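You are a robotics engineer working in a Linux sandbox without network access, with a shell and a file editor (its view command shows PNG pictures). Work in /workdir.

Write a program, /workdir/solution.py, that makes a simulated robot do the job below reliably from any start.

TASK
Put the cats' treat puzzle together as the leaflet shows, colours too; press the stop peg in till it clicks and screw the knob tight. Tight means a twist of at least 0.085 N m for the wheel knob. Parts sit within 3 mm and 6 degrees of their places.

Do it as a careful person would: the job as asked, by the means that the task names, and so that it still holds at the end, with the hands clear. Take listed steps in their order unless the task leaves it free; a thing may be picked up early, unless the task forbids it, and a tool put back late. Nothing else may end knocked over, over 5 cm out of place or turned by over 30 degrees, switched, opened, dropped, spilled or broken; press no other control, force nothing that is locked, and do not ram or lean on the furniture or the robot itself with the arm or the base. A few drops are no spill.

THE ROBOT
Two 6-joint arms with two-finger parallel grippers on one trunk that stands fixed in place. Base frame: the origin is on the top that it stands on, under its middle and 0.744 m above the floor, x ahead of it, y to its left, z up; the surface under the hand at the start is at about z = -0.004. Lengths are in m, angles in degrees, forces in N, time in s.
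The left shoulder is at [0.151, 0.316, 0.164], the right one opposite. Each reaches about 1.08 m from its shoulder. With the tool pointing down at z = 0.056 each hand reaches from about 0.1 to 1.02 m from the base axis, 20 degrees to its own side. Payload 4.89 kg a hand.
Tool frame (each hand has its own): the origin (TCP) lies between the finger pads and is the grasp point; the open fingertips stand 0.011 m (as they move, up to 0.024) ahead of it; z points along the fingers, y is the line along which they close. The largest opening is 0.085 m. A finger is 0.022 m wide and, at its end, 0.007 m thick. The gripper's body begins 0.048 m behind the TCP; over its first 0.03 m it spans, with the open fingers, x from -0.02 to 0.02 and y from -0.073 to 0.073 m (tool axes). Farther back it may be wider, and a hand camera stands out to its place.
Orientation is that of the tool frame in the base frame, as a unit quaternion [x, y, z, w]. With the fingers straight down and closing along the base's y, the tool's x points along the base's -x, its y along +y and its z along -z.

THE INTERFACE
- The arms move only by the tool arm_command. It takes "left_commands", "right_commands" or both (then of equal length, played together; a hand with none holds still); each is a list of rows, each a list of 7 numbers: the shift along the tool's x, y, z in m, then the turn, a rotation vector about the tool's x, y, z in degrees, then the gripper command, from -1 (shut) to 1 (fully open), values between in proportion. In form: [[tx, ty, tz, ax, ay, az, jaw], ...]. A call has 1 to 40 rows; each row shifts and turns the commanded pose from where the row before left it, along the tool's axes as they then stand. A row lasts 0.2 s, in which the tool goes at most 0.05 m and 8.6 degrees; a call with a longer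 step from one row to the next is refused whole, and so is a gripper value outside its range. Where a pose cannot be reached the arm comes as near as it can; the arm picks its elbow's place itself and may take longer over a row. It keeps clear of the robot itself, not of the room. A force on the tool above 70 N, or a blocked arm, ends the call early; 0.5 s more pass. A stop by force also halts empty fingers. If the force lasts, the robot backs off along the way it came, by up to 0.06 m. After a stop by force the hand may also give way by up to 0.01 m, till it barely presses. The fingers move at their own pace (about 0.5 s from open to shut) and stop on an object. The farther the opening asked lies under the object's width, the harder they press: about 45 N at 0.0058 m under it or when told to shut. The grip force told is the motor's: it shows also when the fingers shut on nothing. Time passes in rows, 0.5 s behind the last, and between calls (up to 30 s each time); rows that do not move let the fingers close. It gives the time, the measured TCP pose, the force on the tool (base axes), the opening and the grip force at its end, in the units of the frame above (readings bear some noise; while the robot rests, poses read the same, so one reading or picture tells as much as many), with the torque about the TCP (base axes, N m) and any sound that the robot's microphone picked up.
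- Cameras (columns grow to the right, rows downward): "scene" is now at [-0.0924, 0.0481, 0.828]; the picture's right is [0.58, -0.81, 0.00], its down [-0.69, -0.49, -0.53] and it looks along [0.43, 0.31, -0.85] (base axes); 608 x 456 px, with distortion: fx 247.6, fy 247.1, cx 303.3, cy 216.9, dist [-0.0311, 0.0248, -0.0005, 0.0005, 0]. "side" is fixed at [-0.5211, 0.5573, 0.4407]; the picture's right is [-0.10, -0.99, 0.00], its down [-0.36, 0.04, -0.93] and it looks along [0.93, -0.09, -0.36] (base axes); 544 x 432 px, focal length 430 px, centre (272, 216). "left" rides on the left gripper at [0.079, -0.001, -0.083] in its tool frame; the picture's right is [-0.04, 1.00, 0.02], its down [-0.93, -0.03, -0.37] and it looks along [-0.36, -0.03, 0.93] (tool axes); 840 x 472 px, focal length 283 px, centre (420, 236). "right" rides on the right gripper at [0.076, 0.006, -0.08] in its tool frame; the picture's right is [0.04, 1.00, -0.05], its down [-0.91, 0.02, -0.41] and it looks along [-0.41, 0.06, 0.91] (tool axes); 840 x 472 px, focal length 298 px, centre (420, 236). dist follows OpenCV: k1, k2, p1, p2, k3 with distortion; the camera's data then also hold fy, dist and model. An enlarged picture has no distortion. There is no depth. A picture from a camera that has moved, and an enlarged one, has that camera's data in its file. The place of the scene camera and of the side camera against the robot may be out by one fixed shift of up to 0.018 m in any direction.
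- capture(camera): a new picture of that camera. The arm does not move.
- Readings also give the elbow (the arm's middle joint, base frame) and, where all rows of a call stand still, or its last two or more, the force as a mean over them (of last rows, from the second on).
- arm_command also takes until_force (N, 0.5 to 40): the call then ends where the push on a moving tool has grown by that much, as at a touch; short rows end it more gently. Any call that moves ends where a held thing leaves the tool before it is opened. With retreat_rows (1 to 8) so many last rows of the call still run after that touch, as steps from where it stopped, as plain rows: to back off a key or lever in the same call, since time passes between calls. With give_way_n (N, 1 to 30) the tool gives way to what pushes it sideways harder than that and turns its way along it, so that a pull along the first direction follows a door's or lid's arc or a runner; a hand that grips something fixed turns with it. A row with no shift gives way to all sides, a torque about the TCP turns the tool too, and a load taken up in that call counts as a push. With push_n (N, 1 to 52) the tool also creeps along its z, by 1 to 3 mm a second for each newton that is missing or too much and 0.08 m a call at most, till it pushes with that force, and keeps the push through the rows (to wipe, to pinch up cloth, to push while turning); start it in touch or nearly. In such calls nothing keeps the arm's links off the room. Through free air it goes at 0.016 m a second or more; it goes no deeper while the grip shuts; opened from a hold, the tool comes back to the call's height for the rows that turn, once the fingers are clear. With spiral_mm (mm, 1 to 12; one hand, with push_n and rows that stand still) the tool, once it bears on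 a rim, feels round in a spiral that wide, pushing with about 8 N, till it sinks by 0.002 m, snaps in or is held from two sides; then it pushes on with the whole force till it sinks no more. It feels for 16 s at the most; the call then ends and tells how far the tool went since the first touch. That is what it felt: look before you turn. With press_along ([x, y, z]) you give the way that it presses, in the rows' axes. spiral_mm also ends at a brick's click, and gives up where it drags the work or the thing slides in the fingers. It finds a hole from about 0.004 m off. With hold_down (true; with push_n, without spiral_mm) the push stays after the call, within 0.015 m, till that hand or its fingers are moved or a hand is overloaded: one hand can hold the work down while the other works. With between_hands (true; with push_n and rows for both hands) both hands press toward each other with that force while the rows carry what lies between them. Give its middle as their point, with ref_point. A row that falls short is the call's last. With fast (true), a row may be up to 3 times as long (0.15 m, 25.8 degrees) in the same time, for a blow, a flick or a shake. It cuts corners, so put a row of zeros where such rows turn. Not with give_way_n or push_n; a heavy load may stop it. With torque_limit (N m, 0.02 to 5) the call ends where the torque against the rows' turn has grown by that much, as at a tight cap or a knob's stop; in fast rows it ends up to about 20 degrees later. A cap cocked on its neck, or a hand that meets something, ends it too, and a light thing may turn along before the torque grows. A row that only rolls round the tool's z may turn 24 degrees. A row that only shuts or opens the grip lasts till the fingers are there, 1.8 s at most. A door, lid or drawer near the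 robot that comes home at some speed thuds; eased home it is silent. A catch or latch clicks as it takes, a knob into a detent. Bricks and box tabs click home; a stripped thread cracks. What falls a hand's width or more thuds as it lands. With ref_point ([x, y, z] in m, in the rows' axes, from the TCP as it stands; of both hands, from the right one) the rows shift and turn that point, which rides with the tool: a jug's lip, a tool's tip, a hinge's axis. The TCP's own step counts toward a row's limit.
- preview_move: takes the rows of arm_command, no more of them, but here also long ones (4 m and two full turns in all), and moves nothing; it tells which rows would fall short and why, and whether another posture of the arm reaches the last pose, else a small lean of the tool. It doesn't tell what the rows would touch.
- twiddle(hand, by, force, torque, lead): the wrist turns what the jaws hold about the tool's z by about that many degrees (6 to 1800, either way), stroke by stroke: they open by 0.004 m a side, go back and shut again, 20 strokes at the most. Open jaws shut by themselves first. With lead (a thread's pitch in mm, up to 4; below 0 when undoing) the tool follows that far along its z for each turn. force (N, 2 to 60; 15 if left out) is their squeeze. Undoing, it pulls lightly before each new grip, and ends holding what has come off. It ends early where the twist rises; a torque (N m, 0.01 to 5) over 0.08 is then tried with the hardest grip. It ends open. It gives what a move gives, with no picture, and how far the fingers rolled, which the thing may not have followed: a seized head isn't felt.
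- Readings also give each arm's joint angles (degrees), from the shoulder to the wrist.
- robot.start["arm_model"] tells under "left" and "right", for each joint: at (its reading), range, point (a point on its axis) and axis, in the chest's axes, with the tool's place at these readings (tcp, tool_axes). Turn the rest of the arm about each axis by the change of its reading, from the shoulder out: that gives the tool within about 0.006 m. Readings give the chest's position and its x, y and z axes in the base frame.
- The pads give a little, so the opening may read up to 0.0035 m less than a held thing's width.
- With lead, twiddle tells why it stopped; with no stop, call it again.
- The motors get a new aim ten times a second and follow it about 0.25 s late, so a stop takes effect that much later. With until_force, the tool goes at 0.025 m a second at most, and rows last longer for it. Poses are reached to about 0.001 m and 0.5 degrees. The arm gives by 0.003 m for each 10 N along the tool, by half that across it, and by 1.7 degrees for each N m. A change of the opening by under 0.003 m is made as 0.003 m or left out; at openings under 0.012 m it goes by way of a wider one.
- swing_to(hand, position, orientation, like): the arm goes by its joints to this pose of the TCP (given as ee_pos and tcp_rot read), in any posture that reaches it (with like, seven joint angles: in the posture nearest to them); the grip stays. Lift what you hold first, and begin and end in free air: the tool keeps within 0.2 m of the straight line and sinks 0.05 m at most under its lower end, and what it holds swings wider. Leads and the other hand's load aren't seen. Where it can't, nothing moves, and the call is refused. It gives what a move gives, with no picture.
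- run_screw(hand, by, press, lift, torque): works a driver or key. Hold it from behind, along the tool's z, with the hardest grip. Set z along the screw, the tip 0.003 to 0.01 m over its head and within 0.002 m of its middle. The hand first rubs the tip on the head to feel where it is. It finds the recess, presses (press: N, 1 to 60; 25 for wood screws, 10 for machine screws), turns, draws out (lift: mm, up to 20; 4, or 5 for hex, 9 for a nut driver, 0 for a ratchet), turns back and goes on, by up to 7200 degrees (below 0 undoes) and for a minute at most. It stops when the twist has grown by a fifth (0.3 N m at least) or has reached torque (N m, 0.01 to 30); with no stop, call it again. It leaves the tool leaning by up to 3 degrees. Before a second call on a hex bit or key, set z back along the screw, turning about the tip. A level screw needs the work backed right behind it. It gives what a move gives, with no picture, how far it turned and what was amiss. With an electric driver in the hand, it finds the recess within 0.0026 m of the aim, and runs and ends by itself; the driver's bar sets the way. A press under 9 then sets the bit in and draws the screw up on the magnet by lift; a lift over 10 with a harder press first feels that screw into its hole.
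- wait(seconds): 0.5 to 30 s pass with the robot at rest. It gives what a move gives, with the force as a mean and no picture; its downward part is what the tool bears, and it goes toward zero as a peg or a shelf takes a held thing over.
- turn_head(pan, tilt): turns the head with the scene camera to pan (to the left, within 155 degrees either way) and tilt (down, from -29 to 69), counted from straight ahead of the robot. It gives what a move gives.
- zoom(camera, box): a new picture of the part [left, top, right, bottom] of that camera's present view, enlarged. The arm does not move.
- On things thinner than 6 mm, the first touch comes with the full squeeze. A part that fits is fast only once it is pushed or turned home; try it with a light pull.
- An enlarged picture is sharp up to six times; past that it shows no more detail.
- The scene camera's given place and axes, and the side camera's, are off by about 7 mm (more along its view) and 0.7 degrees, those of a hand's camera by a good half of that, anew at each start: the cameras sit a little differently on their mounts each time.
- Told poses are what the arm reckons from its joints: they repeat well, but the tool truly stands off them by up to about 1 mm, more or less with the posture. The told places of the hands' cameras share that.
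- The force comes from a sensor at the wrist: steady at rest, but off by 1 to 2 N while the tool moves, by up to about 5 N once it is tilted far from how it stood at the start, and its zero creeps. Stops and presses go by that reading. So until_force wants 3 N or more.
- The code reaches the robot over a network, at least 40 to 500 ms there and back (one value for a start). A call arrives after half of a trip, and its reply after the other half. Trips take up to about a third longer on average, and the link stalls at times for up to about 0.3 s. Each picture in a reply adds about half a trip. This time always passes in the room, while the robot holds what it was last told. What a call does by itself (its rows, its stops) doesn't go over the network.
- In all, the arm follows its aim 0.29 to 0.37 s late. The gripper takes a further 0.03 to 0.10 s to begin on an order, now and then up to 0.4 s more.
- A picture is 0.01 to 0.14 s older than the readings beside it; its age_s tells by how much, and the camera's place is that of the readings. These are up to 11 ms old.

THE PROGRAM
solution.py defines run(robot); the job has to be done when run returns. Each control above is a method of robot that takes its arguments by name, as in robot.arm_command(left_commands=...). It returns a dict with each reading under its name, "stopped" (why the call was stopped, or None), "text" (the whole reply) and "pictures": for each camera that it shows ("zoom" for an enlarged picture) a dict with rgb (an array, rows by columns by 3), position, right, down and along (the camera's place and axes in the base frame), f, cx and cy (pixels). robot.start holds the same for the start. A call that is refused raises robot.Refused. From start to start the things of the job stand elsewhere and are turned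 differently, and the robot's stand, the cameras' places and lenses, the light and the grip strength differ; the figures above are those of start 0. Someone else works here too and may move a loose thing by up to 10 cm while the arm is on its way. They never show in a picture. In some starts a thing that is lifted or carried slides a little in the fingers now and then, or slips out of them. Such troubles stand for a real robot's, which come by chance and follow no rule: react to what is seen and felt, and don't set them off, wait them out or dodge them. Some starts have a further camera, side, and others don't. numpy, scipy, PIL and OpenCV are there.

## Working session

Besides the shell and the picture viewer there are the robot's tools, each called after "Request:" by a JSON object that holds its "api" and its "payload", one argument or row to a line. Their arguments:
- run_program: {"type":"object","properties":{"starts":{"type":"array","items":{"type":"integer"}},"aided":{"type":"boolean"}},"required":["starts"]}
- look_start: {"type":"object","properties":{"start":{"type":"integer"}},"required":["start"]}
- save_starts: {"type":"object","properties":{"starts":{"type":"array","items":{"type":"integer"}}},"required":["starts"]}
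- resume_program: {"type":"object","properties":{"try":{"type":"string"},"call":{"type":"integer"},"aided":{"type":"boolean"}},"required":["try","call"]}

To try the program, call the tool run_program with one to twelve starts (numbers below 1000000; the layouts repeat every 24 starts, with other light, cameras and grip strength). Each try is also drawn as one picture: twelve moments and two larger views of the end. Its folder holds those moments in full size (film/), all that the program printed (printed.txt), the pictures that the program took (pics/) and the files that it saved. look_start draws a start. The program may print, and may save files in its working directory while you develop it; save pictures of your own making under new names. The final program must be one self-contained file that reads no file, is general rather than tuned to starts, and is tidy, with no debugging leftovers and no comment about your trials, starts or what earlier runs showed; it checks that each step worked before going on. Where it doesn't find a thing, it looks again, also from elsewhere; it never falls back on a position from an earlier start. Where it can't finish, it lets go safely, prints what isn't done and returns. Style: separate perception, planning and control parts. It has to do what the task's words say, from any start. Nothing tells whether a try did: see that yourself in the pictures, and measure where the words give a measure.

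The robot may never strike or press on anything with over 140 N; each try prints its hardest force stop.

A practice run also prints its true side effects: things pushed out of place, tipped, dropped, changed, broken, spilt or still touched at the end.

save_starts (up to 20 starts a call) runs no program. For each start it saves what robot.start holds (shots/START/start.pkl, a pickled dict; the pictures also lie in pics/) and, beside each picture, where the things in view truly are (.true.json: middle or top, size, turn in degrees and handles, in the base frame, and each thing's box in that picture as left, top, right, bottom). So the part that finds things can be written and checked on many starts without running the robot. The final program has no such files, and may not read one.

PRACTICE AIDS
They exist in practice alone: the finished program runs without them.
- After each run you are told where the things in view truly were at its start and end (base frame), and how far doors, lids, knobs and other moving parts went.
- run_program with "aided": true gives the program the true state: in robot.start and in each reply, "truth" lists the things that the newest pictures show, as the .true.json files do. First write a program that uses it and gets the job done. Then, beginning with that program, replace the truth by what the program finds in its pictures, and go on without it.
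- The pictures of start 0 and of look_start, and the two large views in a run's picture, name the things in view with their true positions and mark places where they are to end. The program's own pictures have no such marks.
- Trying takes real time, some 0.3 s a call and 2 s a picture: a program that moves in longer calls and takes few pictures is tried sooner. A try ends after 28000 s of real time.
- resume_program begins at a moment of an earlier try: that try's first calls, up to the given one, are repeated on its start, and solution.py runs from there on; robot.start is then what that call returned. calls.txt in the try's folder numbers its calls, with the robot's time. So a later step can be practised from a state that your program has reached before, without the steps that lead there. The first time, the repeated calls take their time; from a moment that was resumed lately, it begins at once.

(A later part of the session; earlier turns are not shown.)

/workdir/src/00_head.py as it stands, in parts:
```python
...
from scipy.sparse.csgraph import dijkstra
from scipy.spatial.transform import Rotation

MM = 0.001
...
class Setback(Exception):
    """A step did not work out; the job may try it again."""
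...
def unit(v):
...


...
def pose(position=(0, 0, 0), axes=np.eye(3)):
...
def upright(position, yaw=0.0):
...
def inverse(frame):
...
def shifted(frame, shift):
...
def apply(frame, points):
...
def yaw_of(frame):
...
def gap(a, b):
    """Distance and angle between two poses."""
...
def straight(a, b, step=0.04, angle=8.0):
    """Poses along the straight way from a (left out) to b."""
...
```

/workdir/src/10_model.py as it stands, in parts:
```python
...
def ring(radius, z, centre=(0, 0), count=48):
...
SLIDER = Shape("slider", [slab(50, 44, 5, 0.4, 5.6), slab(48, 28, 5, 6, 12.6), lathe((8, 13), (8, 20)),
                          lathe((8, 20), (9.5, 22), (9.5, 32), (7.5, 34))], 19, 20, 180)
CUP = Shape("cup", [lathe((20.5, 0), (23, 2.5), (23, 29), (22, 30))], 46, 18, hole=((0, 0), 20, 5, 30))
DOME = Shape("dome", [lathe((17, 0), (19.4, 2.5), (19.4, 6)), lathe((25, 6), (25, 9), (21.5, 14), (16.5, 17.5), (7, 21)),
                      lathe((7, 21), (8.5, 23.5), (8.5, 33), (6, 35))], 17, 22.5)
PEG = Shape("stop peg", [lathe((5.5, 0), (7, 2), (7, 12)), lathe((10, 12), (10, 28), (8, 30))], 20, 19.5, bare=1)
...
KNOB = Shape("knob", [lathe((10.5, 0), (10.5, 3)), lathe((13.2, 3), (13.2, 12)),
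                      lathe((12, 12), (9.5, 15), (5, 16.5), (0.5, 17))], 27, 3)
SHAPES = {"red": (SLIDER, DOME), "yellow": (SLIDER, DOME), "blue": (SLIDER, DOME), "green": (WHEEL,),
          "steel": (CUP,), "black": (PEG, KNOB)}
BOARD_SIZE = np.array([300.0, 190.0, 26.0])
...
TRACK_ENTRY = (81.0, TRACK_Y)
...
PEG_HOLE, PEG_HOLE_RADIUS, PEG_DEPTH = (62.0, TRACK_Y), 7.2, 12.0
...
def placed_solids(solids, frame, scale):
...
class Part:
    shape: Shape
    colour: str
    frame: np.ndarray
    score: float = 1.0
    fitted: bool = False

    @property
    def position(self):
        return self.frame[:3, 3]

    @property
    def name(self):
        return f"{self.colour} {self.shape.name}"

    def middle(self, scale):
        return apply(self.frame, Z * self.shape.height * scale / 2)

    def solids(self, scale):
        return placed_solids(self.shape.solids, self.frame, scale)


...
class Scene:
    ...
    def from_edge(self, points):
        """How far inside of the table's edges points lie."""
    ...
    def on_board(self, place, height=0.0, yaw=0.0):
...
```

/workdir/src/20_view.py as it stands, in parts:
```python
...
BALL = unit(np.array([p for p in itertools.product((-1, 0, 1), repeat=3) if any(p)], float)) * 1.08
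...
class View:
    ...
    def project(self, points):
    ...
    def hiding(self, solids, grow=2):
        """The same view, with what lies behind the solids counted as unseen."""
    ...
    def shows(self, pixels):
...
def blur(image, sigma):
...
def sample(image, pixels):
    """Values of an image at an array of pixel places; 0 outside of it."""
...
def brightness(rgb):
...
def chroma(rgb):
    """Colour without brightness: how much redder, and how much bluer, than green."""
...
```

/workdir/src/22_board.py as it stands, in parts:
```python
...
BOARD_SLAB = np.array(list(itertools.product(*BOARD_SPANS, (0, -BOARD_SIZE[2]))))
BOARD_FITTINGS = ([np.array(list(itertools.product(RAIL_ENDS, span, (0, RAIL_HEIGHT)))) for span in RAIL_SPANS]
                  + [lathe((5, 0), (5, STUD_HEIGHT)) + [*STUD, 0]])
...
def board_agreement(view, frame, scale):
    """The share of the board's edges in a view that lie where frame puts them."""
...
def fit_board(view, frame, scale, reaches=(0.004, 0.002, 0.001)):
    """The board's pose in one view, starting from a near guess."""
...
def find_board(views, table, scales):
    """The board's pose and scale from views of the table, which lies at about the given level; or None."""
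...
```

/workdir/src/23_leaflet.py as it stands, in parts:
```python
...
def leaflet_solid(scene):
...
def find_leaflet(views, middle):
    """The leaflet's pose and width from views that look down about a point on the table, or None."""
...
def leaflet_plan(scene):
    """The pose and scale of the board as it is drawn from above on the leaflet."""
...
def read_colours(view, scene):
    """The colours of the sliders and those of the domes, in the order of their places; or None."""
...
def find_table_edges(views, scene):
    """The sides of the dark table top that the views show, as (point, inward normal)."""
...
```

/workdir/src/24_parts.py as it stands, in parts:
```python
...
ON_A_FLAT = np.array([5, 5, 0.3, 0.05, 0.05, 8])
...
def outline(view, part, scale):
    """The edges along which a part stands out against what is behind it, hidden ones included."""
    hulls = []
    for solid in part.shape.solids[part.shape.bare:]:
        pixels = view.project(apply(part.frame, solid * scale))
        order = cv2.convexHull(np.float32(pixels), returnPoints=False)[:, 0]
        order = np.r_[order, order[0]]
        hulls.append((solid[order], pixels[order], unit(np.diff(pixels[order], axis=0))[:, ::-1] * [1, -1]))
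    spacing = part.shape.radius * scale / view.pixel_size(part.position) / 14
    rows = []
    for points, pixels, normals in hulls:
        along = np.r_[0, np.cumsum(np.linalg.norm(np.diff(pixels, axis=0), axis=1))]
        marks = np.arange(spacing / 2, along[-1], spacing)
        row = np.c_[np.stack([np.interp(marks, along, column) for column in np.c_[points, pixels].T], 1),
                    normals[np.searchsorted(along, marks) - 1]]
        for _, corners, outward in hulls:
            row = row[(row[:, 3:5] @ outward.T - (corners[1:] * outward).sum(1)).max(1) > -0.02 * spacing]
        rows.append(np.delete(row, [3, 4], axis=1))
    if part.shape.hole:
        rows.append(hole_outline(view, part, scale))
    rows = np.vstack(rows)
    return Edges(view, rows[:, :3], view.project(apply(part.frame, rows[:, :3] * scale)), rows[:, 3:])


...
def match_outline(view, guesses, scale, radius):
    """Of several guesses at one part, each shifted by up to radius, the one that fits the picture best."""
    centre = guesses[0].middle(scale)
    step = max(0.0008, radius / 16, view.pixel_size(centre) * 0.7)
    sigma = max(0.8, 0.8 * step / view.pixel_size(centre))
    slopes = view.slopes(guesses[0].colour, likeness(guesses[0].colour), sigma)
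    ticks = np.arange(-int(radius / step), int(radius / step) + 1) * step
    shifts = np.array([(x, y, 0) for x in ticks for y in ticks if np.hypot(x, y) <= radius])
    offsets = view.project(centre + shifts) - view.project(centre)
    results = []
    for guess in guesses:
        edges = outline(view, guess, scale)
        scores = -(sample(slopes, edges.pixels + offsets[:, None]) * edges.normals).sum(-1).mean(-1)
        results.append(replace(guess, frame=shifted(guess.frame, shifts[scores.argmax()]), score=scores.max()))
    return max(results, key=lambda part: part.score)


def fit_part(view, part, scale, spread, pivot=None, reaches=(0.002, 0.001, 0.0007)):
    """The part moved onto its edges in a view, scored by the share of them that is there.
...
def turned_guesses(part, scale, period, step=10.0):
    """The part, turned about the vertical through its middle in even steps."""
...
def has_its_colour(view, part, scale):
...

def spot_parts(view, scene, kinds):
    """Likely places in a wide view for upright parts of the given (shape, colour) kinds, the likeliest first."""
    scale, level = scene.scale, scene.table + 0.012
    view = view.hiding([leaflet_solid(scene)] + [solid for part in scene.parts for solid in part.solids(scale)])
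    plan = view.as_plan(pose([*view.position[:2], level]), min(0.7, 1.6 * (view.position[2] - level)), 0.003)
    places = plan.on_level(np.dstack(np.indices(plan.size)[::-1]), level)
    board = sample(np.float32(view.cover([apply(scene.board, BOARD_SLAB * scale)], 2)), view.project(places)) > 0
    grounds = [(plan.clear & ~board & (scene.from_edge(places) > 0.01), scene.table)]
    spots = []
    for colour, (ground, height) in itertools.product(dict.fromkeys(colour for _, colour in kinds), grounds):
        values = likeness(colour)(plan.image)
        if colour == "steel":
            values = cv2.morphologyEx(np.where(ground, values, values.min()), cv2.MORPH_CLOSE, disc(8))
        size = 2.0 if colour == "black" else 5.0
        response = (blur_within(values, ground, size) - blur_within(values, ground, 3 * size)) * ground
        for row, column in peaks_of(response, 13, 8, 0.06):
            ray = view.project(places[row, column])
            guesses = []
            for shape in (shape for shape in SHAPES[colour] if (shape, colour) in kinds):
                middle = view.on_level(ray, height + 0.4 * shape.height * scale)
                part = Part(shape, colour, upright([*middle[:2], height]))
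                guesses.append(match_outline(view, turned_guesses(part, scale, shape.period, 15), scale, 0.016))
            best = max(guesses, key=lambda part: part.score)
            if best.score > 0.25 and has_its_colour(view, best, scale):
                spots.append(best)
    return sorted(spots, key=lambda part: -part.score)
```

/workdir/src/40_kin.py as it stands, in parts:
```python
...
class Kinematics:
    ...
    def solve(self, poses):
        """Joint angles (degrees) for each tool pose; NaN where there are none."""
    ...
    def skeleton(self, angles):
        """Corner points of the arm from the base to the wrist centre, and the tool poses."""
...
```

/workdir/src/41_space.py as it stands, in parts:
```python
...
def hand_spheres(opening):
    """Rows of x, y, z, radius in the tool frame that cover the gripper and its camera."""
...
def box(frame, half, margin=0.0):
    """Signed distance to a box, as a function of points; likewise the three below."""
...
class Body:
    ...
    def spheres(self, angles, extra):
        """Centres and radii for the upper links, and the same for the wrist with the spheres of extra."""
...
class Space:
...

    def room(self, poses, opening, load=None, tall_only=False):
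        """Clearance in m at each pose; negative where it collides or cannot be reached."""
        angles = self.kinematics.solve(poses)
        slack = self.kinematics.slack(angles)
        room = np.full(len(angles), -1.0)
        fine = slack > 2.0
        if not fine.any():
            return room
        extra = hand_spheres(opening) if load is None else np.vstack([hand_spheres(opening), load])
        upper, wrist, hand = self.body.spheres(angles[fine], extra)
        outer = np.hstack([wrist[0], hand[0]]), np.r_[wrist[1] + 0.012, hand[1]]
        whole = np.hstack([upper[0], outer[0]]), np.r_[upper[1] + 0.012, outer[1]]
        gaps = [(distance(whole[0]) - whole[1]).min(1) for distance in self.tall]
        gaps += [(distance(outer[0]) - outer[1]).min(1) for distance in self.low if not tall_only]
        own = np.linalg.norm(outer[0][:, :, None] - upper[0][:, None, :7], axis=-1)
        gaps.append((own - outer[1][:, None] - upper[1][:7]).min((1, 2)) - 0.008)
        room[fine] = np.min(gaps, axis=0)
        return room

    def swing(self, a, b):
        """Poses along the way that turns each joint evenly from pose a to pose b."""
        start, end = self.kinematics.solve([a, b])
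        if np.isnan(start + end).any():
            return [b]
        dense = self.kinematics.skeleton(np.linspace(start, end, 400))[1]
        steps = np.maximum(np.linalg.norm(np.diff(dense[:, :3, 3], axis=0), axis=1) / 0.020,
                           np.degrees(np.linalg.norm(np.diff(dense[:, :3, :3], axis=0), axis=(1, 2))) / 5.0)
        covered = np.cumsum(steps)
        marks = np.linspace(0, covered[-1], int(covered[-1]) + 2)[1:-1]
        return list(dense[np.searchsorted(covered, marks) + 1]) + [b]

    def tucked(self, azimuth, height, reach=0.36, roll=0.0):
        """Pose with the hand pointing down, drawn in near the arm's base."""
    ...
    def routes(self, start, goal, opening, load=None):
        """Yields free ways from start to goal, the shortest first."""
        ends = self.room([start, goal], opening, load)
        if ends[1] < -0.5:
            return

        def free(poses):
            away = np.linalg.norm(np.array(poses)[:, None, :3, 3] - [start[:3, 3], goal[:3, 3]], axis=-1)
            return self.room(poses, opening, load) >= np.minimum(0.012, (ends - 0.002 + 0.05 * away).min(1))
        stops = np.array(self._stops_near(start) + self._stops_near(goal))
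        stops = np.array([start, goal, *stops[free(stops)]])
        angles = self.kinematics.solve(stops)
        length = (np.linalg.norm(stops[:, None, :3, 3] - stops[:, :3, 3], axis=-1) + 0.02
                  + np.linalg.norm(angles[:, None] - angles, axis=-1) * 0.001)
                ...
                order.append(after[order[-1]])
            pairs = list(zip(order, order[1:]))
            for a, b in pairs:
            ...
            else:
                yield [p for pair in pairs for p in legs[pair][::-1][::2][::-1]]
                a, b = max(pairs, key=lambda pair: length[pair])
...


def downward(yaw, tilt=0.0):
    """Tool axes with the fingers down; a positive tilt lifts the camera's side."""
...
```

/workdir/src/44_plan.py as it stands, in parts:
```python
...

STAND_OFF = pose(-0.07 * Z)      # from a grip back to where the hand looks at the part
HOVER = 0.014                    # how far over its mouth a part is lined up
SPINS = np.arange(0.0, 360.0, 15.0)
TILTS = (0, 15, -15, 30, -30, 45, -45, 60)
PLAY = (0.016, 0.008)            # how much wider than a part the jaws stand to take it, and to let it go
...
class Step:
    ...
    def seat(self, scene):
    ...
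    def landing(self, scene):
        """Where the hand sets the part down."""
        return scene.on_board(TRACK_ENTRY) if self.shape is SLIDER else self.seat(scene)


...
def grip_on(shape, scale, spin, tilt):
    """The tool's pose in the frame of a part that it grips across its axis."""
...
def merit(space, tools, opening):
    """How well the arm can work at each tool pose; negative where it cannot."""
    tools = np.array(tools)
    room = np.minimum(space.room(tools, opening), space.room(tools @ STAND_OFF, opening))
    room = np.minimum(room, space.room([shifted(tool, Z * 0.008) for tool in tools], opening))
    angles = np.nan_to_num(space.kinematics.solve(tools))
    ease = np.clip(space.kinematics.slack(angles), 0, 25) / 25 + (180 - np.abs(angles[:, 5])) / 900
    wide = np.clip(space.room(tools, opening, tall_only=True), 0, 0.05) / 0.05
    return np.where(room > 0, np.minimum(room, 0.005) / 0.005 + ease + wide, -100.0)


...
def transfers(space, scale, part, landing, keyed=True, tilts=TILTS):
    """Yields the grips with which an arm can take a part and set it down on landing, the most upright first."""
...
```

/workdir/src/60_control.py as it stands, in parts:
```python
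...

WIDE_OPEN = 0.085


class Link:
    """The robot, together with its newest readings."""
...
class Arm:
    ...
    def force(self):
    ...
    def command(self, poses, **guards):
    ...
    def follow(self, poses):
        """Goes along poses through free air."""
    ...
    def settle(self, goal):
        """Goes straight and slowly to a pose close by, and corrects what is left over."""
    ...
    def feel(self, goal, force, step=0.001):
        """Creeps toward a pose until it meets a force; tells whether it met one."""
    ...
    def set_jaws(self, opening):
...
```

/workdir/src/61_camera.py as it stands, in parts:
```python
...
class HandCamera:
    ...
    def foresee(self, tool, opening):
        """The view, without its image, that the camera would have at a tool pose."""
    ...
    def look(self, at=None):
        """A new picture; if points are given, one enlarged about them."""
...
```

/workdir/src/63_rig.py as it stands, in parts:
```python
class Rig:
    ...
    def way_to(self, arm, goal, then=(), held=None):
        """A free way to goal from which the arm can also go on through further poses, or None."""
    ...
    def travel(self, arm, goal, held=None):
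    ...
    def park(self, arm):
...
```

```bash
cd /workdir && python3 - <<'E'
s=open('src/00_head.py').read()
s=s.replace('from scipy.spatial.transform','from scipy.spatial import ConvexHull\nfrom scipy.spatial.transform')
open('src/00_head.py','w').write(s)

s=open('src/10_model.py').read()
s=s.replace('''    fitted: bool = False
''','''    fitted: bool = False  # whether it has been set down at its place on the board
    sunk: float = 0.0     # mm of it that are down in a hole
''').replace('''    def solids(self, scale):
        return placed_solids(self.shape.solids, self.frame, scale)
''','''    @property
    def pieces(self):
        return [np.maximum(solid, (-np.inf, -np.inf, self.sunk)) for solid in self.shape.solids]

    def solids(self, scale):
        return placed_solids(self.pieces, self.frame, scale)
''')
open('src/10_model.py','w').write(s)

s=open('src/24_parts.py').read()
s=s.replace('for solid in part.shape.solids[part.shape.bare:]:','for solid in part.pieces[part.shape.bare:]:')
s=s.replace('''        scores = -(sample(slopes, edges.pixels + offsets[:, None]) * edges.normals).sum(-1).mean(-1)
''','''        met = sample(slopes, edges.pixels + offsets[:, None])
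        scores = -(met * edges.normals).sum((1, 2)) / np.maximum(met.any(-1).sum(1), 0.6 * len(edges))
''')
s=s.replace('best.score > 0.25','best.score > 0.4')
s=s.replace('''def spot_parts(''','''def unobstructed(view, part, scene):
    """The view with all that stands between the camera and a part counted as unseen."""
    scale, middle = scene.scale, part.middle(scene.scale)
    solids = placed_solids([BOARD_SLAB] + BOARD_FITTINGS[:2], scene.board, scale) + [leaflet_solid(scene)]
    for other in scene.parts:
        if 0.008 < np.linalg.norm(other.middle(scale) - middle) < 0.13:
            solids += placed_solids(other.shape.solids, other.frame, scale)
    points = np.vstack(part.solids(scale))[::5] + Z * MM
    rays = points + unit(view.position - points) * np.arange(0.002, 0.1, 0.003)[:, None, None]

    def blocks(solid):
        inside = rays[((rays > solid.min(0)) & (rays < solid.max(0))).all(-1)]
        faces = ConvexHull(solid).equations
        return (inside @ faces[:, :3].T + faces[:, 3] < 0).all(1).any()
    return view.hiding([solid for solid in solids if blocks(solid)])


def identify(view, guesses, scale, radius):
    """The part that an enlarged view shows, from lists of guesses (one list for each shape); or None."""
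    found = [fit_part(view, match_outline(view, ones, scale, radius), scale, ON_A_FLAT) for ones in guesses]
    best = max(found, key=lambda part: part.score)
    identify.last = best  # DEV
    return best if best.score > 0.6 and has_its_colour(view, best, scale) else None


def is_bare(view, place):
    """Whether a view shows nothing but the table's top about a place."""
    pixels = view.project(place + np.vstack([ring(radius, 0) for radius in np.arange(0.004, 0.05, 0.004)]))
    colours = sample(blur(view.image, 1.5), pixels)[view.shows(pixels)]
    return (len(colours) > 0.5 * len(pixels) and np.percentile(np.abs(chroma(colours)), 99) < 0.3
            and np.ptp(np.percentile(brightness(colours), (2, 98))) < 0.8)


def spot_parts(''')
open('src/24_parts.py','w').write(s)

s=open('src/44_plan.py').read()
s=s.replace('''    room = np.minimum(space.room(tools, opening), space.room(tools @ STAND_OFF, opening))
    room = np.minimum(room, space.room([shifted(tool, Z * 0.008) for tool in tools], opening))
''','''    on_the_way = np.vstack([tools, tools @ pose(-0.03 * Z), tools @ STAND_OFF, pose(Z * LIFT) @ tools])
    room = space.room(on_the_way, opening).reshape(4, -1).min(0)
''').replace('''HOVER =''','''LIFT = 0.008                     # how far a part is lifted straight off the table
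HOVER =''')
s=s.replace('''        return scene.on_board(TRACK_ENTRY) if self.shape is SLIDER else self.seat(scene)
''','''        if self.shape is SLIDER:
            return scene.on_board(TRACK_ENTRY)
        return scene.on_board(self.place, -PEG_DEPTH / 2) if self.shape is PEG else self.seat(scene)
''')
s+='''def spare_places(scene, part, near):
    """Places on the table with room for a part and for the fingers round it, the nearest first."""
    ticks = np.arange(-0.42, 0.43, 0.035)
    places = np.array([(x, y, 0) for x in ticks for y in ticks]) + scene.on_board((0, 0), -BOARD_SIZE[2])[:3, 3]
    spare = box(scene.board, BOARD_SIZE * [0.5, 0.5, 2] * scene.scale)(places)
    spare = np.minimum(spare, scene.from_edge(places) - 0.04)
    for other in scene.parts:
        if other is not part:
            spare = np.minimum(spare, np.linalg.norm(places - other.position, axis=1) - other.shape.radius * MM)
    places = places[spare > part.shape.radius * MM + 0.025]
    return places[np.argsort(np.linalg.norm(places - near, axis=1))]


def calibration_poses(space, scene):
    """Groups of tool poses from which to see the board; in the first one, only the wrist's roll differs."""
    kinematics, middle = space.kinematics, scene.board[:3, 3]
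    outward = unit((middle - kinematics.base) * [1, 1, 0])
    for out, high in itertools.product((0, 0.04, 0.08, -0.04, 0.12, -0.1, -0.18, -0.26, -0.34), (0.15, 0.2, 0.28)):
        angles = np.repeat(kinematics.solve(pose(middle + outward * out + Z * high, downward(0))), 4, axis=0)
        angles[:, 5] = 135, 45, -45, -135
        rolls = kinematics.skeleton(np.nan_to_num(angles))[1]
        if space.room(rolls, WIDE_OPEN).min() > 0.02:
            axes = [downward(yaw_of(scene.board) + spin, tilt) for spin, tilt in ((0, 35), (90, 0), (180, 35))]
            singles = [pose(middle + outward * out - a[:, 2] * (high - 0.03), a) for a in axes]
            return [list(rolls)] + [[tool] for tool, room in zip(singles, space.room(singles, WIDE_OPEN))
                                    if room > 0.02]
    raise Setback("the board cannot be seen from near enough")


def reading_poses(space, scene):
    """Tool poses from which to read the leaflet's plan."""
    middle = leaflet_plan(scene)[0][:3, 3]
    tools = [pose(middle, downward(yaw_of(scene.leaflet) + spin, tilt)) @ pose(-Z * distance)
             for distance in (0.25, 0.35) for spin, tilt in ((90, -15), (90, 0), (50, -25), (130, -25), (-90, 30))]
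    return [tool for tool, room in zip(tools, space.room(tools, WIDE_OPEN)) if room > 0.015]


def lookouts(space):
    """Tool poses from which to look over the table."""
    tools = [space.tucked(azimuth, height, reach, roll) for azimuth in range(-120, 121, 20)
             for height, reach in ((0.28, 0.22), (0.18, 0.32), (0.28, 0.42), (0.18, 0.52), (0.25, 0.66))
             for roll in (-150, -75, 0, 75, 150)]
    return [tool for tool, room in zip(tools, space.room(tools, WIDE_OPEN)) if room > 0.025]


'''
s=s.replace('STAND_OFF =','WIDE_OPEN = 0.085\nSTAND_OFF =',1)
open('src/44_plan.py','w').write(s)
s=open('src/60_control.py').read()
s=s.replace('WIDE_OPEN = 0.085\n\n\n','')
open('src/60_control.py','w').write(s)

s=open('src/41_space.py').read()
a=s.index('    def room(');b=s.index('    def swing(')
s=s[:a]+'''    def gaps(self, poses, opening, load=None):
        """Clearance in m at each pose, from each tall thing, each low thing and the arm itself; -1 out of reach."""
        angles = self.kinematics.solve(poses)
        fine = self.kinematics.slack(angles) > 2.0
        gaps = np.full((len(angles), len(self.tall) + len(self.low) + 1), -1.0)
        if fine.any():
            extra = hand_spheres(opening) if load is None else np.vstack([hand_spheres(opening), load])
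            upper, wrist, hand = self.body.spheres(angles[fine], extra)
            outer = np.hstack([wrist[0], hand[0]]), np.r_[wrist[1] + 0.012, hand[1]]
            whole = np.hstack([upper[0], outer[0]]), np.r_[upper[1] + 0.012, outer[1]]
            own = np.linalg.norm(outer[0][:, :, None] - upper[0][:, None, :7], axis=-1)
            gaps[fine] = np.stack([(distance(whole[0]) - whole[1]).min(1) for distance in self.tall]
                                  + [(distance(outer[0]) - outer[1]).min(1) for distance in self.low]
                                  + [(own - outer[1][:, None] - upper[1][:7]).min((1, 2)) - 0.008], 1)
        return gaps

    def room(self, poses, opening):
        return self.gaps(poses, opening).min(1)

'''+s[b:]
s=s.replace('''        ends = self.room([start, goal], opening, load)
        if ends[1] < -0.5:
            return
''','''        ends = self.gaps([start, goal], opening, load)
        if ends[1, 0] < -0.5:
            return
        ends[ends < -0.5] = 0.0
''').replace('''            return self.room(poses, opening, load) >= np.minimum(0.012, (ends - 0.002 + 0.05 * away).min(1))
''','''            needed = np.minimum(0.016, (ends - 0.002 + 0.04 * away[..., None]).min(1))
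            needed = np.minimum(needed, 0.003 + 0.15 * away.min(1, keepdims=True))
            return (self.gaps(poses, opening, load) >= needed).all(1)
''').replace('''yield [p for pair in pairs for p in legs[pair][::-1][::2][::-1]]''','''yield [p for pair in pairs for p in legs[pair][1::2] + legs[pair][-1:] * 2]''')
open('src/41_space.py','w').write(s)
s=open('src/44_plan.py').read()
s=s.replace('space.room(tools, opening, tall_only=True)','space.gaps(tools, opening)[:, :len(space.tall)].min(1)')
open('src/44_plan.py','w').write(s)
E
cat > src/65_observer.py <<'E'
STOCK = {(shape, colour): 3 if shape is CUP else 1 for colour, shapes in SHAPES.items() for shape in shapes}


class Observer:
    """Takes the cameras round and keeps the scene up to date."""

    def __init__(self, rig):
        self.rig, self.scene = rig, rig.scene
        self.cells = self.lookouts = self.sights = None

    def get_bearings(self):
        """Finds the board, the leaflet and the table, starting from high over all of them."""
        rig, scene, views = self.rig, self.scene, []
        for arm in (rig.right, rig.left):
            rig.travel(arm, shifted(arm.tool, Z * max(0.01, 0.42 - arm.tool[2, 3])))
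            if arm is rig.right:
                rig.park(arm)
        for azimuth, reach in ((5, 0.36), (-30, 0.4), (30, 0.3), (-10, 0.5)):
            views.append([self.look_from(rig.left, rig.space(rig.left).tucked(azimuth, 0.46, reach, roll))
                          for roll in (-110, 0, 110)])
            board = find_board(views[-1], scene.table, np.array([0.93, 1.0, 1.07]) * MM)
            leaflet = board and find_leaflet(views[-1], np.r_[board[0][:2, 3], scene.table])
            if leaflet:
                (scene.board, scene.scale), (scene.leaflet, scene.leaflet_width) = board, leaflet
                scene.edges = find_table_edges(views[-1], scene)
                if self.calibrate(rig.left, views[-1:]):
                    break
        else:
            raise Setback("the board and the leaflet were not found")
        leaflet = find_leaflet(views[-1], np.r_[scene.board[:2, 3], scene.table]) or leaflet
        scene.leaflet, scene.leaflet_width = leaflet
        scene.edges = find_table_edges(views[-1], scene)

    def look_from(self, arm, tool, at=None):
        arm.asked_opening = WIDE_OPEN
        self.rig.travel(arm, tool)
        return self.rig.cameras[arm].look(at)

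    def calibrate(self, arm, earlier=()):
        """Finds how a hand's camera sits; the first time, the board's size and height as well."""
        scene, camera = self.scene, self.rig.cameras[arm]
        groups = [[self.look_from(arm, tool) for tool in group]
                  for group in calibration_poses(self.rig.space(arm), scene)]
        groups = [[self.past_parts(view) for view in group] for group in groups + list(earlier)]
        board, scale, agreement = calibrate(groups, scene.board, scene.scale, keep_scale=not earlier)
        camera.calibrated = np.percentile(agreement, 25) > 0.5
        if camera.calibrated and earlier:
            scene.board, scene.scale, scene.table = board, scale, board[2, 3] - BOARD_SIZE[2] * scale
        elif not camera.calibrated:
            camera.mount[:] = np.eye(4)
        return camera.calibrated

    def read_leaflet(self):
        """The colours of the sliders and the domes, as two readings from different places agree on."""
        frame, scale = leaflet_plan(self.scene)
        corners, readings = apply(frame, BOARD_SLAB * [1.4, 1.6, 0] * scale), []
        for tool in reading_poses(self.rig.space(self.rig.left), self.scene):
            with suppress(Setback):
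                reading = read_colours(self.look_from(self.rig.left, tool, corners), self.scene)
                if reading in readings:
                    return reading
                readings += [reading] if reading else []
        if len(readings) != 1:
            raise Setback("the leaflet could not be read")
        return readings[0]

    def past_parts(self, view):
        return view.hiding([solid for part in self.scene.parts for solid in part.solids(self.scene.scale)], 3)

    def track_board(self, arm):
        """Measures the loose board anew from where the hand is; tells how far it has moved."""
        scene, view = self.scene, self.rig.cameras[arm].look()
        board = fit_board(self.past_parts(view), scene.board, scene.scale, (0.006, 0.003, 0.001), level=True)
        if board_agreement(self.past_parts(view), board, scene.scale) < 0.45:
            found = find_board([view], scene.table, [scene.scale])
            if not found:
                raise Setback("the board is not where it was")
            board = fit_board(view, shifted(found[0], Z * (scene.board - found[0])[2, 3]), scene.scale, level=True)
        motion, moved = board @ inverse(scene.board), gap(board, scene.board)[0]
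        for part in scene.parts:
            part.frame = motion @ part.frame if part.fitted else part.frame
        scene.board = board
        return moved

    def close_up(self, arm, part, radius):
        scale = self.scene.scale
        reach = max(part.shape.radius, part.shape.height / 2) * scale + radius + 0.006
        return unobstructed(self.rig.cameras[arm].look(part.middle(scale) + BALL * reach), part, self.scene)

    def inspect(self, arm, part, radius=0.012):
        """Measures a part anew about where it was; tells whether it is there."""
        scale = self.scene.scale
        guesses = turned_guesses(part, scale, part.shape.period)
        found = identify(self.close_up(arm, part, radius), [guesses], scale, radius)
        if found:
            flipped = part.shape.period == 180 and gap(found.frame, part.frame)[1] > 90
            part.frame = found.frame @ upright(0 * Z, 180 * flipped)
        return found is not None

    def missing(self):
        counts = Counter((part.shape, part.colour) for part in self.scene.parts)
        return [kind for kind, count in STOCK.items() if counts[kind] < count]

    def scan(self, arm):
        """Adds to the scene the missing parts that the camera shows from where it is."""
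        scene, view = self.scene, self.rig.cameras[arm].look()
        for colour in SHAPES:
            for spot in spot_parts(view, scene, [kind for kind in self.missing() if kind[1] == colour])[:4]:
                guesses = [turned_guesses(replace(spot, shape=shape), scene.scale, shape.period)
                           for shape in SHAPES[colour] if (shape, colour) in self.missing()]
                part = guesses and identify(self.close_up(arm, spot, 0.02), guesses, scene.scale, 0.012)
                if part and all(np.linalg.norm(part.position - known.position) > 0.018 for known in scene.parts):
                    scene.parts.append(part)

    def _chart(self):
        """Works out how well each lookout shows each cell of the table."""
        rig, scene, ticks = self.rig, self.scene, np.arange(-0.9, 0.9, 0.025)
        cells = np.array([(x, y, 0.015) for x in ticks for y in ticks]) + [*scene.board[:2, 3], scene.table]
        self.cells, self.lookouts, sights = cells[scene.from_edge(cells) > 0], lookouts(rig.space(rig.left)), []
        for tool in self.lookouts:
            view = rig.cameras[rig.left].foresee(tool, WIDE_OPEN).hiding([leaflet_solid(scene)])
            shown = view.shows(view.project(self.cells[:, None] + ring(0.02, 0, count=4))).all(1)
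            offset = view.position - self.cells
            sights.append(shown * np.clip(3 * unit(offset)[:, 2] - 1.5, 0, 1))
        self.sights = np.array(sights)

    def search(self, about, spread, enough, looks):
        """Looks from one lookout after the other, the likeliest first, until enough() holds."""
        if self.sights is None:
            self._chart()
        arm, untried = self.rig.left, np.ones(len(self.lookouts))
        chance = 1 / (1 + (np.linalg.norm((self.cells - about)[:, :2], axis=1) / spread) ** 4)
        for _ in range(looks):
            if enough():
                return
            self.rig.park(self.rig.right)
            best = (self.sights @ chance * untried).argmax()
            untried[best], arm.asked_opening = 0, WIDE_OPEN
            with suppress(Setback):
                self.rig.travel(arm, self.lookouts[best])
                self.scan(arm)
                chance *= 1 - 0.85 * self.sights[best]


E
cat > src/67_fitter.py <<'E'
PEG_PUSHES = (20, 35, 45, 52)    # N
THREAD_PITCH = 1.0               # mm
KNOB_TORQUE = 0.13               # N m; the job asks for 0.085 at least


@dataclass
class Hold:
    """A part in a hand."""
    arm: Arm
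    part: Part
    in_tool: np.ndarray
    yaw: float       # how it is to be turned against its landing


class Fitter:
    """Takes, carries, sets down and fastens parts."""

    def __init__(self, rig, observer):
        self.rig, self.observer, self.scene = rig, observer, rig.scene
        self.arm, self.hold = rig.left, None

    def width(self, part):
        return part.shape.grip_width * self.scene.scale

    def lose(self, part, why):
        self.scene.parts.remove(part)
        raise Setback(f"the {part.name} {why}")

    def approach(self, plans, opening, without):
        """Brings a hand to its stand-off from the first tool pose in plans(space) that it can get to."""
        rig = self.rig
        for arm in (rig.left, rig.right):
            for tool, plan in plans(rig.space(arm, without)):
                rig.park(rig.other(arm))
                self.arm = arm
                if not rig.cameras[arm].calibrated:
                    self.observer.calibrate(arm)
                arm.asked_opening = opening
                way = rig.way_to(arm, tool @ STAND_OFF, [tool])
                if way:
                    arm.follow(way)
                    return plan
        return None

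    def reach(self, tool):
        self.arm.follow(straight(self.arm.tool, tool @ pose(-0.035 * Z), 0.02))
        self.arm.settle(tool)

    def withdraw(self):
        self.arm.follow(straight(self.arm.tool, self.arm.tool @ STAND_OFF, 0.015))

    def take(self, part, landings, keyed=True, tilts=TILTS):
        """Takes a part so that it can be set down on one of the landings; tells whether there is such a grip."""
        scale, width = self.scene.scale, self.width(part)
        transfer = self.approach(lambda space: ((part.frame @ plan.grip, plan) for landing in landings
                                                for plan in transfers(space, scale, part, landing, keyed, tilts)),
                                 width + PLAY[0], part)
        if transfer is None:
            return False
        arm, planned = self.arm, part.frame
        for radius, move in ((0.012, self.reach), (0.004, arm.settle)):
            if not self.observer.inspect(arm, part, radius):
                self.lose(part, "is not where it was")
            distance, angle = gap(part.frame, planned)
            if distance > 0.005 or angle > 5:
                raise Setback(f"the {part.name} has moved")
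            move(part.frame @ transfer.grip)
        arm.set_jaws(width - 0.008)
        if not self.grips(part):
            raise Setback(f"the fingers did not shut on the {part.name}")
        in_tool = inverse(arm.tool) @ part.frame
        self.hold = Hold(arm, part, shifted(in_tool, -Y * in_tool[1, 3]), transfer.yaw)
        part.fitted, part.sunk = False, 0.0
        arm.follow([shifted(arm.tool, Z * LIFT)])
        return True

    def grips(self, part):
        return -0.0045 < self.arm.opening - self.width(part) < 0.0025

    def held(self):
        """The held part, where it is now."""
        part = self.hold.part
        part.frame = self.arm.tool @ self.hold.in_tool
        if self.arm.opening < self.arm.asked_opening + 0.002:
            self.hold = None
            self.lose(part, "slipped out of the fingers")
        return part

    def tool_for(self, landing):
        return landing @ upright(0 * Z, self.hold.yaw) @ inverse(self.hold.in_tool)

    def check_hold(self):
        """Measures how the part sits in the fingers; tells whether that is still as it was taken."""
        part, tool = self.held(), self.arm.tool
        seen, firm = fit_in_hand(self.observer.close_up(self.arm, part, 0.012), part, self.scene.scale, tool)
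        self.hold.in_tool = inverse(tool) @ seen.frame
        return firm and self.grips(self.held())

    def lower(self, goal, force=4.0):
        """Lets the held part down to a tool pose, yielding to the side; tells how far it stays above."""
        arm = self.arm
        for _ in range(3):
            height = arm.tool[2, 3]
            if not arm.feel(shifted(goal, -Z * MM), force) or arm.tool[2, 3] < goal[2, 3] + 0.0015:
                break
            if arm.tool[2, 3] > height - 0.0003:
                force += 3
        return arm.tool[2, 3] - goal[2, 3]

    def release(self):
        part, self.hold = self.held(), None
        self.arm.set_jaws(self.arm.opening + PLAY[1])
        self.withdraw()
        return part

    def insert(self, step):
        """Carries the held part to the board and sets it into its place."""
        arm, scene = self.arm, self.scene
        depth = (scene.on_board(step.place, step.mouth) - step.landing(scene))[2, 3]
        for _ in range(3):
            self.rig.travel(arm, shifted(self.tool_for(step.landing(scene)), Z * (depth + HOVER)), self.held())
            if not self.check_hold():
                raise Setback(f"the {step.name} slid in the fingers")
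            if self.observer.track_board(arm) < 0.005:
                break
        goal = self.tool_for(step.landing(scene))
        arm.settle(shifted(goal, Z * (depth + 0.003)))
        short = self.lower(shifted(goal, Z * THREAD_LENGTH * scene.scale) if step.shape is KNOB else goal)
        if short > (0.004 if step.shape is PEG else 0.002):
            raise Setback(f"the {step.name} does not go in")
        part = self.release()
        part.frame, part.fitted = step.landing(scene), True
        part.sunk = depth / scene.scale if step.shape in (PEG, CUP, DOME) else 0.0

    def set_aside(self):
        """Stands the held part on a bare spot of the table where the left hand can take it from above."""
        arm, hold, scene, rig = self.arm, self.hold, self.scene, self.rig
        space, later, tries = rig.space(arm, hold.part), rig.space(rig.left, hold.part), 0
        grips = np.array([grip_on(hold.part.shape, scene.scale, spin, 0) for spin in SPINS[::3]])
        for place in spare_places(scene, hold.part, arm.tool[:3, 3]):
            if (merit(later, pose(place) @ grips, self.width(hold.part) + PLAY[0]) > 0).mean() < 0.7:
                continue
            tools = [upright(place, spin) @ inverse(hold.in_tool) for spin in SPINS]
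            merits = merit(space, tools, arm.opening + PLAY[1]) - [gap(tool, arm.tool)[1] / 200 for tool in tools]
            goal = tools[merits.argmax()]
            way = merits.max() > -1 and rig.way_to(arm, shifted(goal, Z * 0.05), [goal], self.held())
            if way:
                arm.follow(way)
                self.check_hold()
                tries += 1
                if is_bare(self.observer.past_parts(rig.cameras[arm].look()), place) or tries > 5:
                    goal = levelled(self.held().frame, place) @ inverse(hold.in_tool)
                    arm.settle(shifted(goal, Z * 0.02))
                    arm.feel(shifted(goal, -Z * 0.006), 3.0)
                    part = self.release()
                    part.frame = levelled(part.frame, place)
                    if not self.observer.inspect(arm, part, 0.016):
                        self.lose(part, "did not stay where it was put")
                    return
        raise Setback(f"there is no room to put the {hold.part.name} down")

    def slide_home(self, step):
        """Pushes a slider along the track with the jaws loosely round its knob."""
        scene, part, width = self.scene, step.part, self.width(step.part)
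        grip = self.approach(lambda space: ((part.frame @ grip, grip)
                                            for grip in cages(space, scene.scale, part.frame, step.seat(scene))),
                             width + PLAY[1], part)
        if grip is None:
            raise Setback(f"the {part.name} cannot be reached")
        arm = self.arm
        self.observer.track_board(arm)
        if not self.observer.inspect(arm, part):
            self.lose(part, "is not in the track")
        offset = inverse(step.seat(scene)) @ part.frame
        if abs(offset[1, 3]) > 0.0025 or abs(yaw_of(offset)) > 5:
            part.fitted = False
            raise Setback(f"the {part.name} is not in line with the track")
        start = step.seat(scene) @ pose(X * offset[0, 3])
        self.reach(start @ grip)
        arm.set_jaws(width + 0.004)
        slack = pose(-X * np.sign(offset[0, 3]) * (arm.opening - width) / 2)
        blocked = any(arm.feel(stop @ slack @ grip, 4.0, 0.0025) for stop in straight(start, step.seat(scene), 0.05))
        part.frame = arm.tool @ inverse(slack @ grip) if blocked else step.seat(scene)
        arm.settle(part.frame @ grip)
        arm.set_jaws(width + PLAY[1])
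        self.withdraw()
        if blocked:
            raise Setback(f"the {part.name} sticks in the track")

    def press_home(self, step):
        """Presses on the peg with shut fingers until it clicks."""
        scene, part, head = self.scene, step.part, Z * PEG.height * self.scene.scale
        on_seat = self.approach(lambda space: ((tool, inverse(step.seat(scene)) @ tool)
                                               for tool in presses(space, apply(step.seat(scene), head))), 0.0, part)
        if on_seat is None:
            raise Setback("the stop peg cannot be reached")
        arm, clicked = self.arm, False
        arm.set_jaws(0.0)
        self.observer.track_board(arm)
        home = step.seat(scene) @ on_seat
        arm.follow(straight(arm.tool, shifted(home, Z * 0.022), 0.015))
        arm.settle(shifted(home, Z * 0.016))
        if not arm.feel(shifted(home, -Z * 0.004), 3.0):
            self.lose(part, "is not in its hole")
        for push in PEG_PUSHES:
            reply = arm.command([arm.tool] * 8, push_n=push, press_along=(-arm.tool[2, :3]).tolist())
            clicked = "heard" in reply["text"]
            if clicked:
                break
        arm.follow(straight(arm.tool, shifted(arm.tool, Z * 0.003 + Z * arm.force[2] * 0.0003), 0.005))
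        arm.feel(shifted(home, -Z * 0.004), 3.0)
        proud = arm.tool[2, 3] - home[2, 3]
        self.withdraw()
        if proud > (0.003 if clicked else 0.0015):
            raise Setback("the stop peg does not click home")
        part.frame, part.sunk = step.seat(scene), PEG_DEPTH

    def screw_tight(self, step):
        """Turns the knob down its thread until the twist is reached."""
        scene, part, width = self.scene, step.part, self.width(step.part)
        transfer = self.approach(lambda space: ((part.frame @ plan.grip, plan) for plan in
                                                transfers(space, scene.scale, part, step.seat(scene), tilts=(0,))),
                                 width + PLAY[1], part)
        if transfer is None:
            raise Setback("the knob cannot be reached")


E
echo
```

```text
(no output)
```

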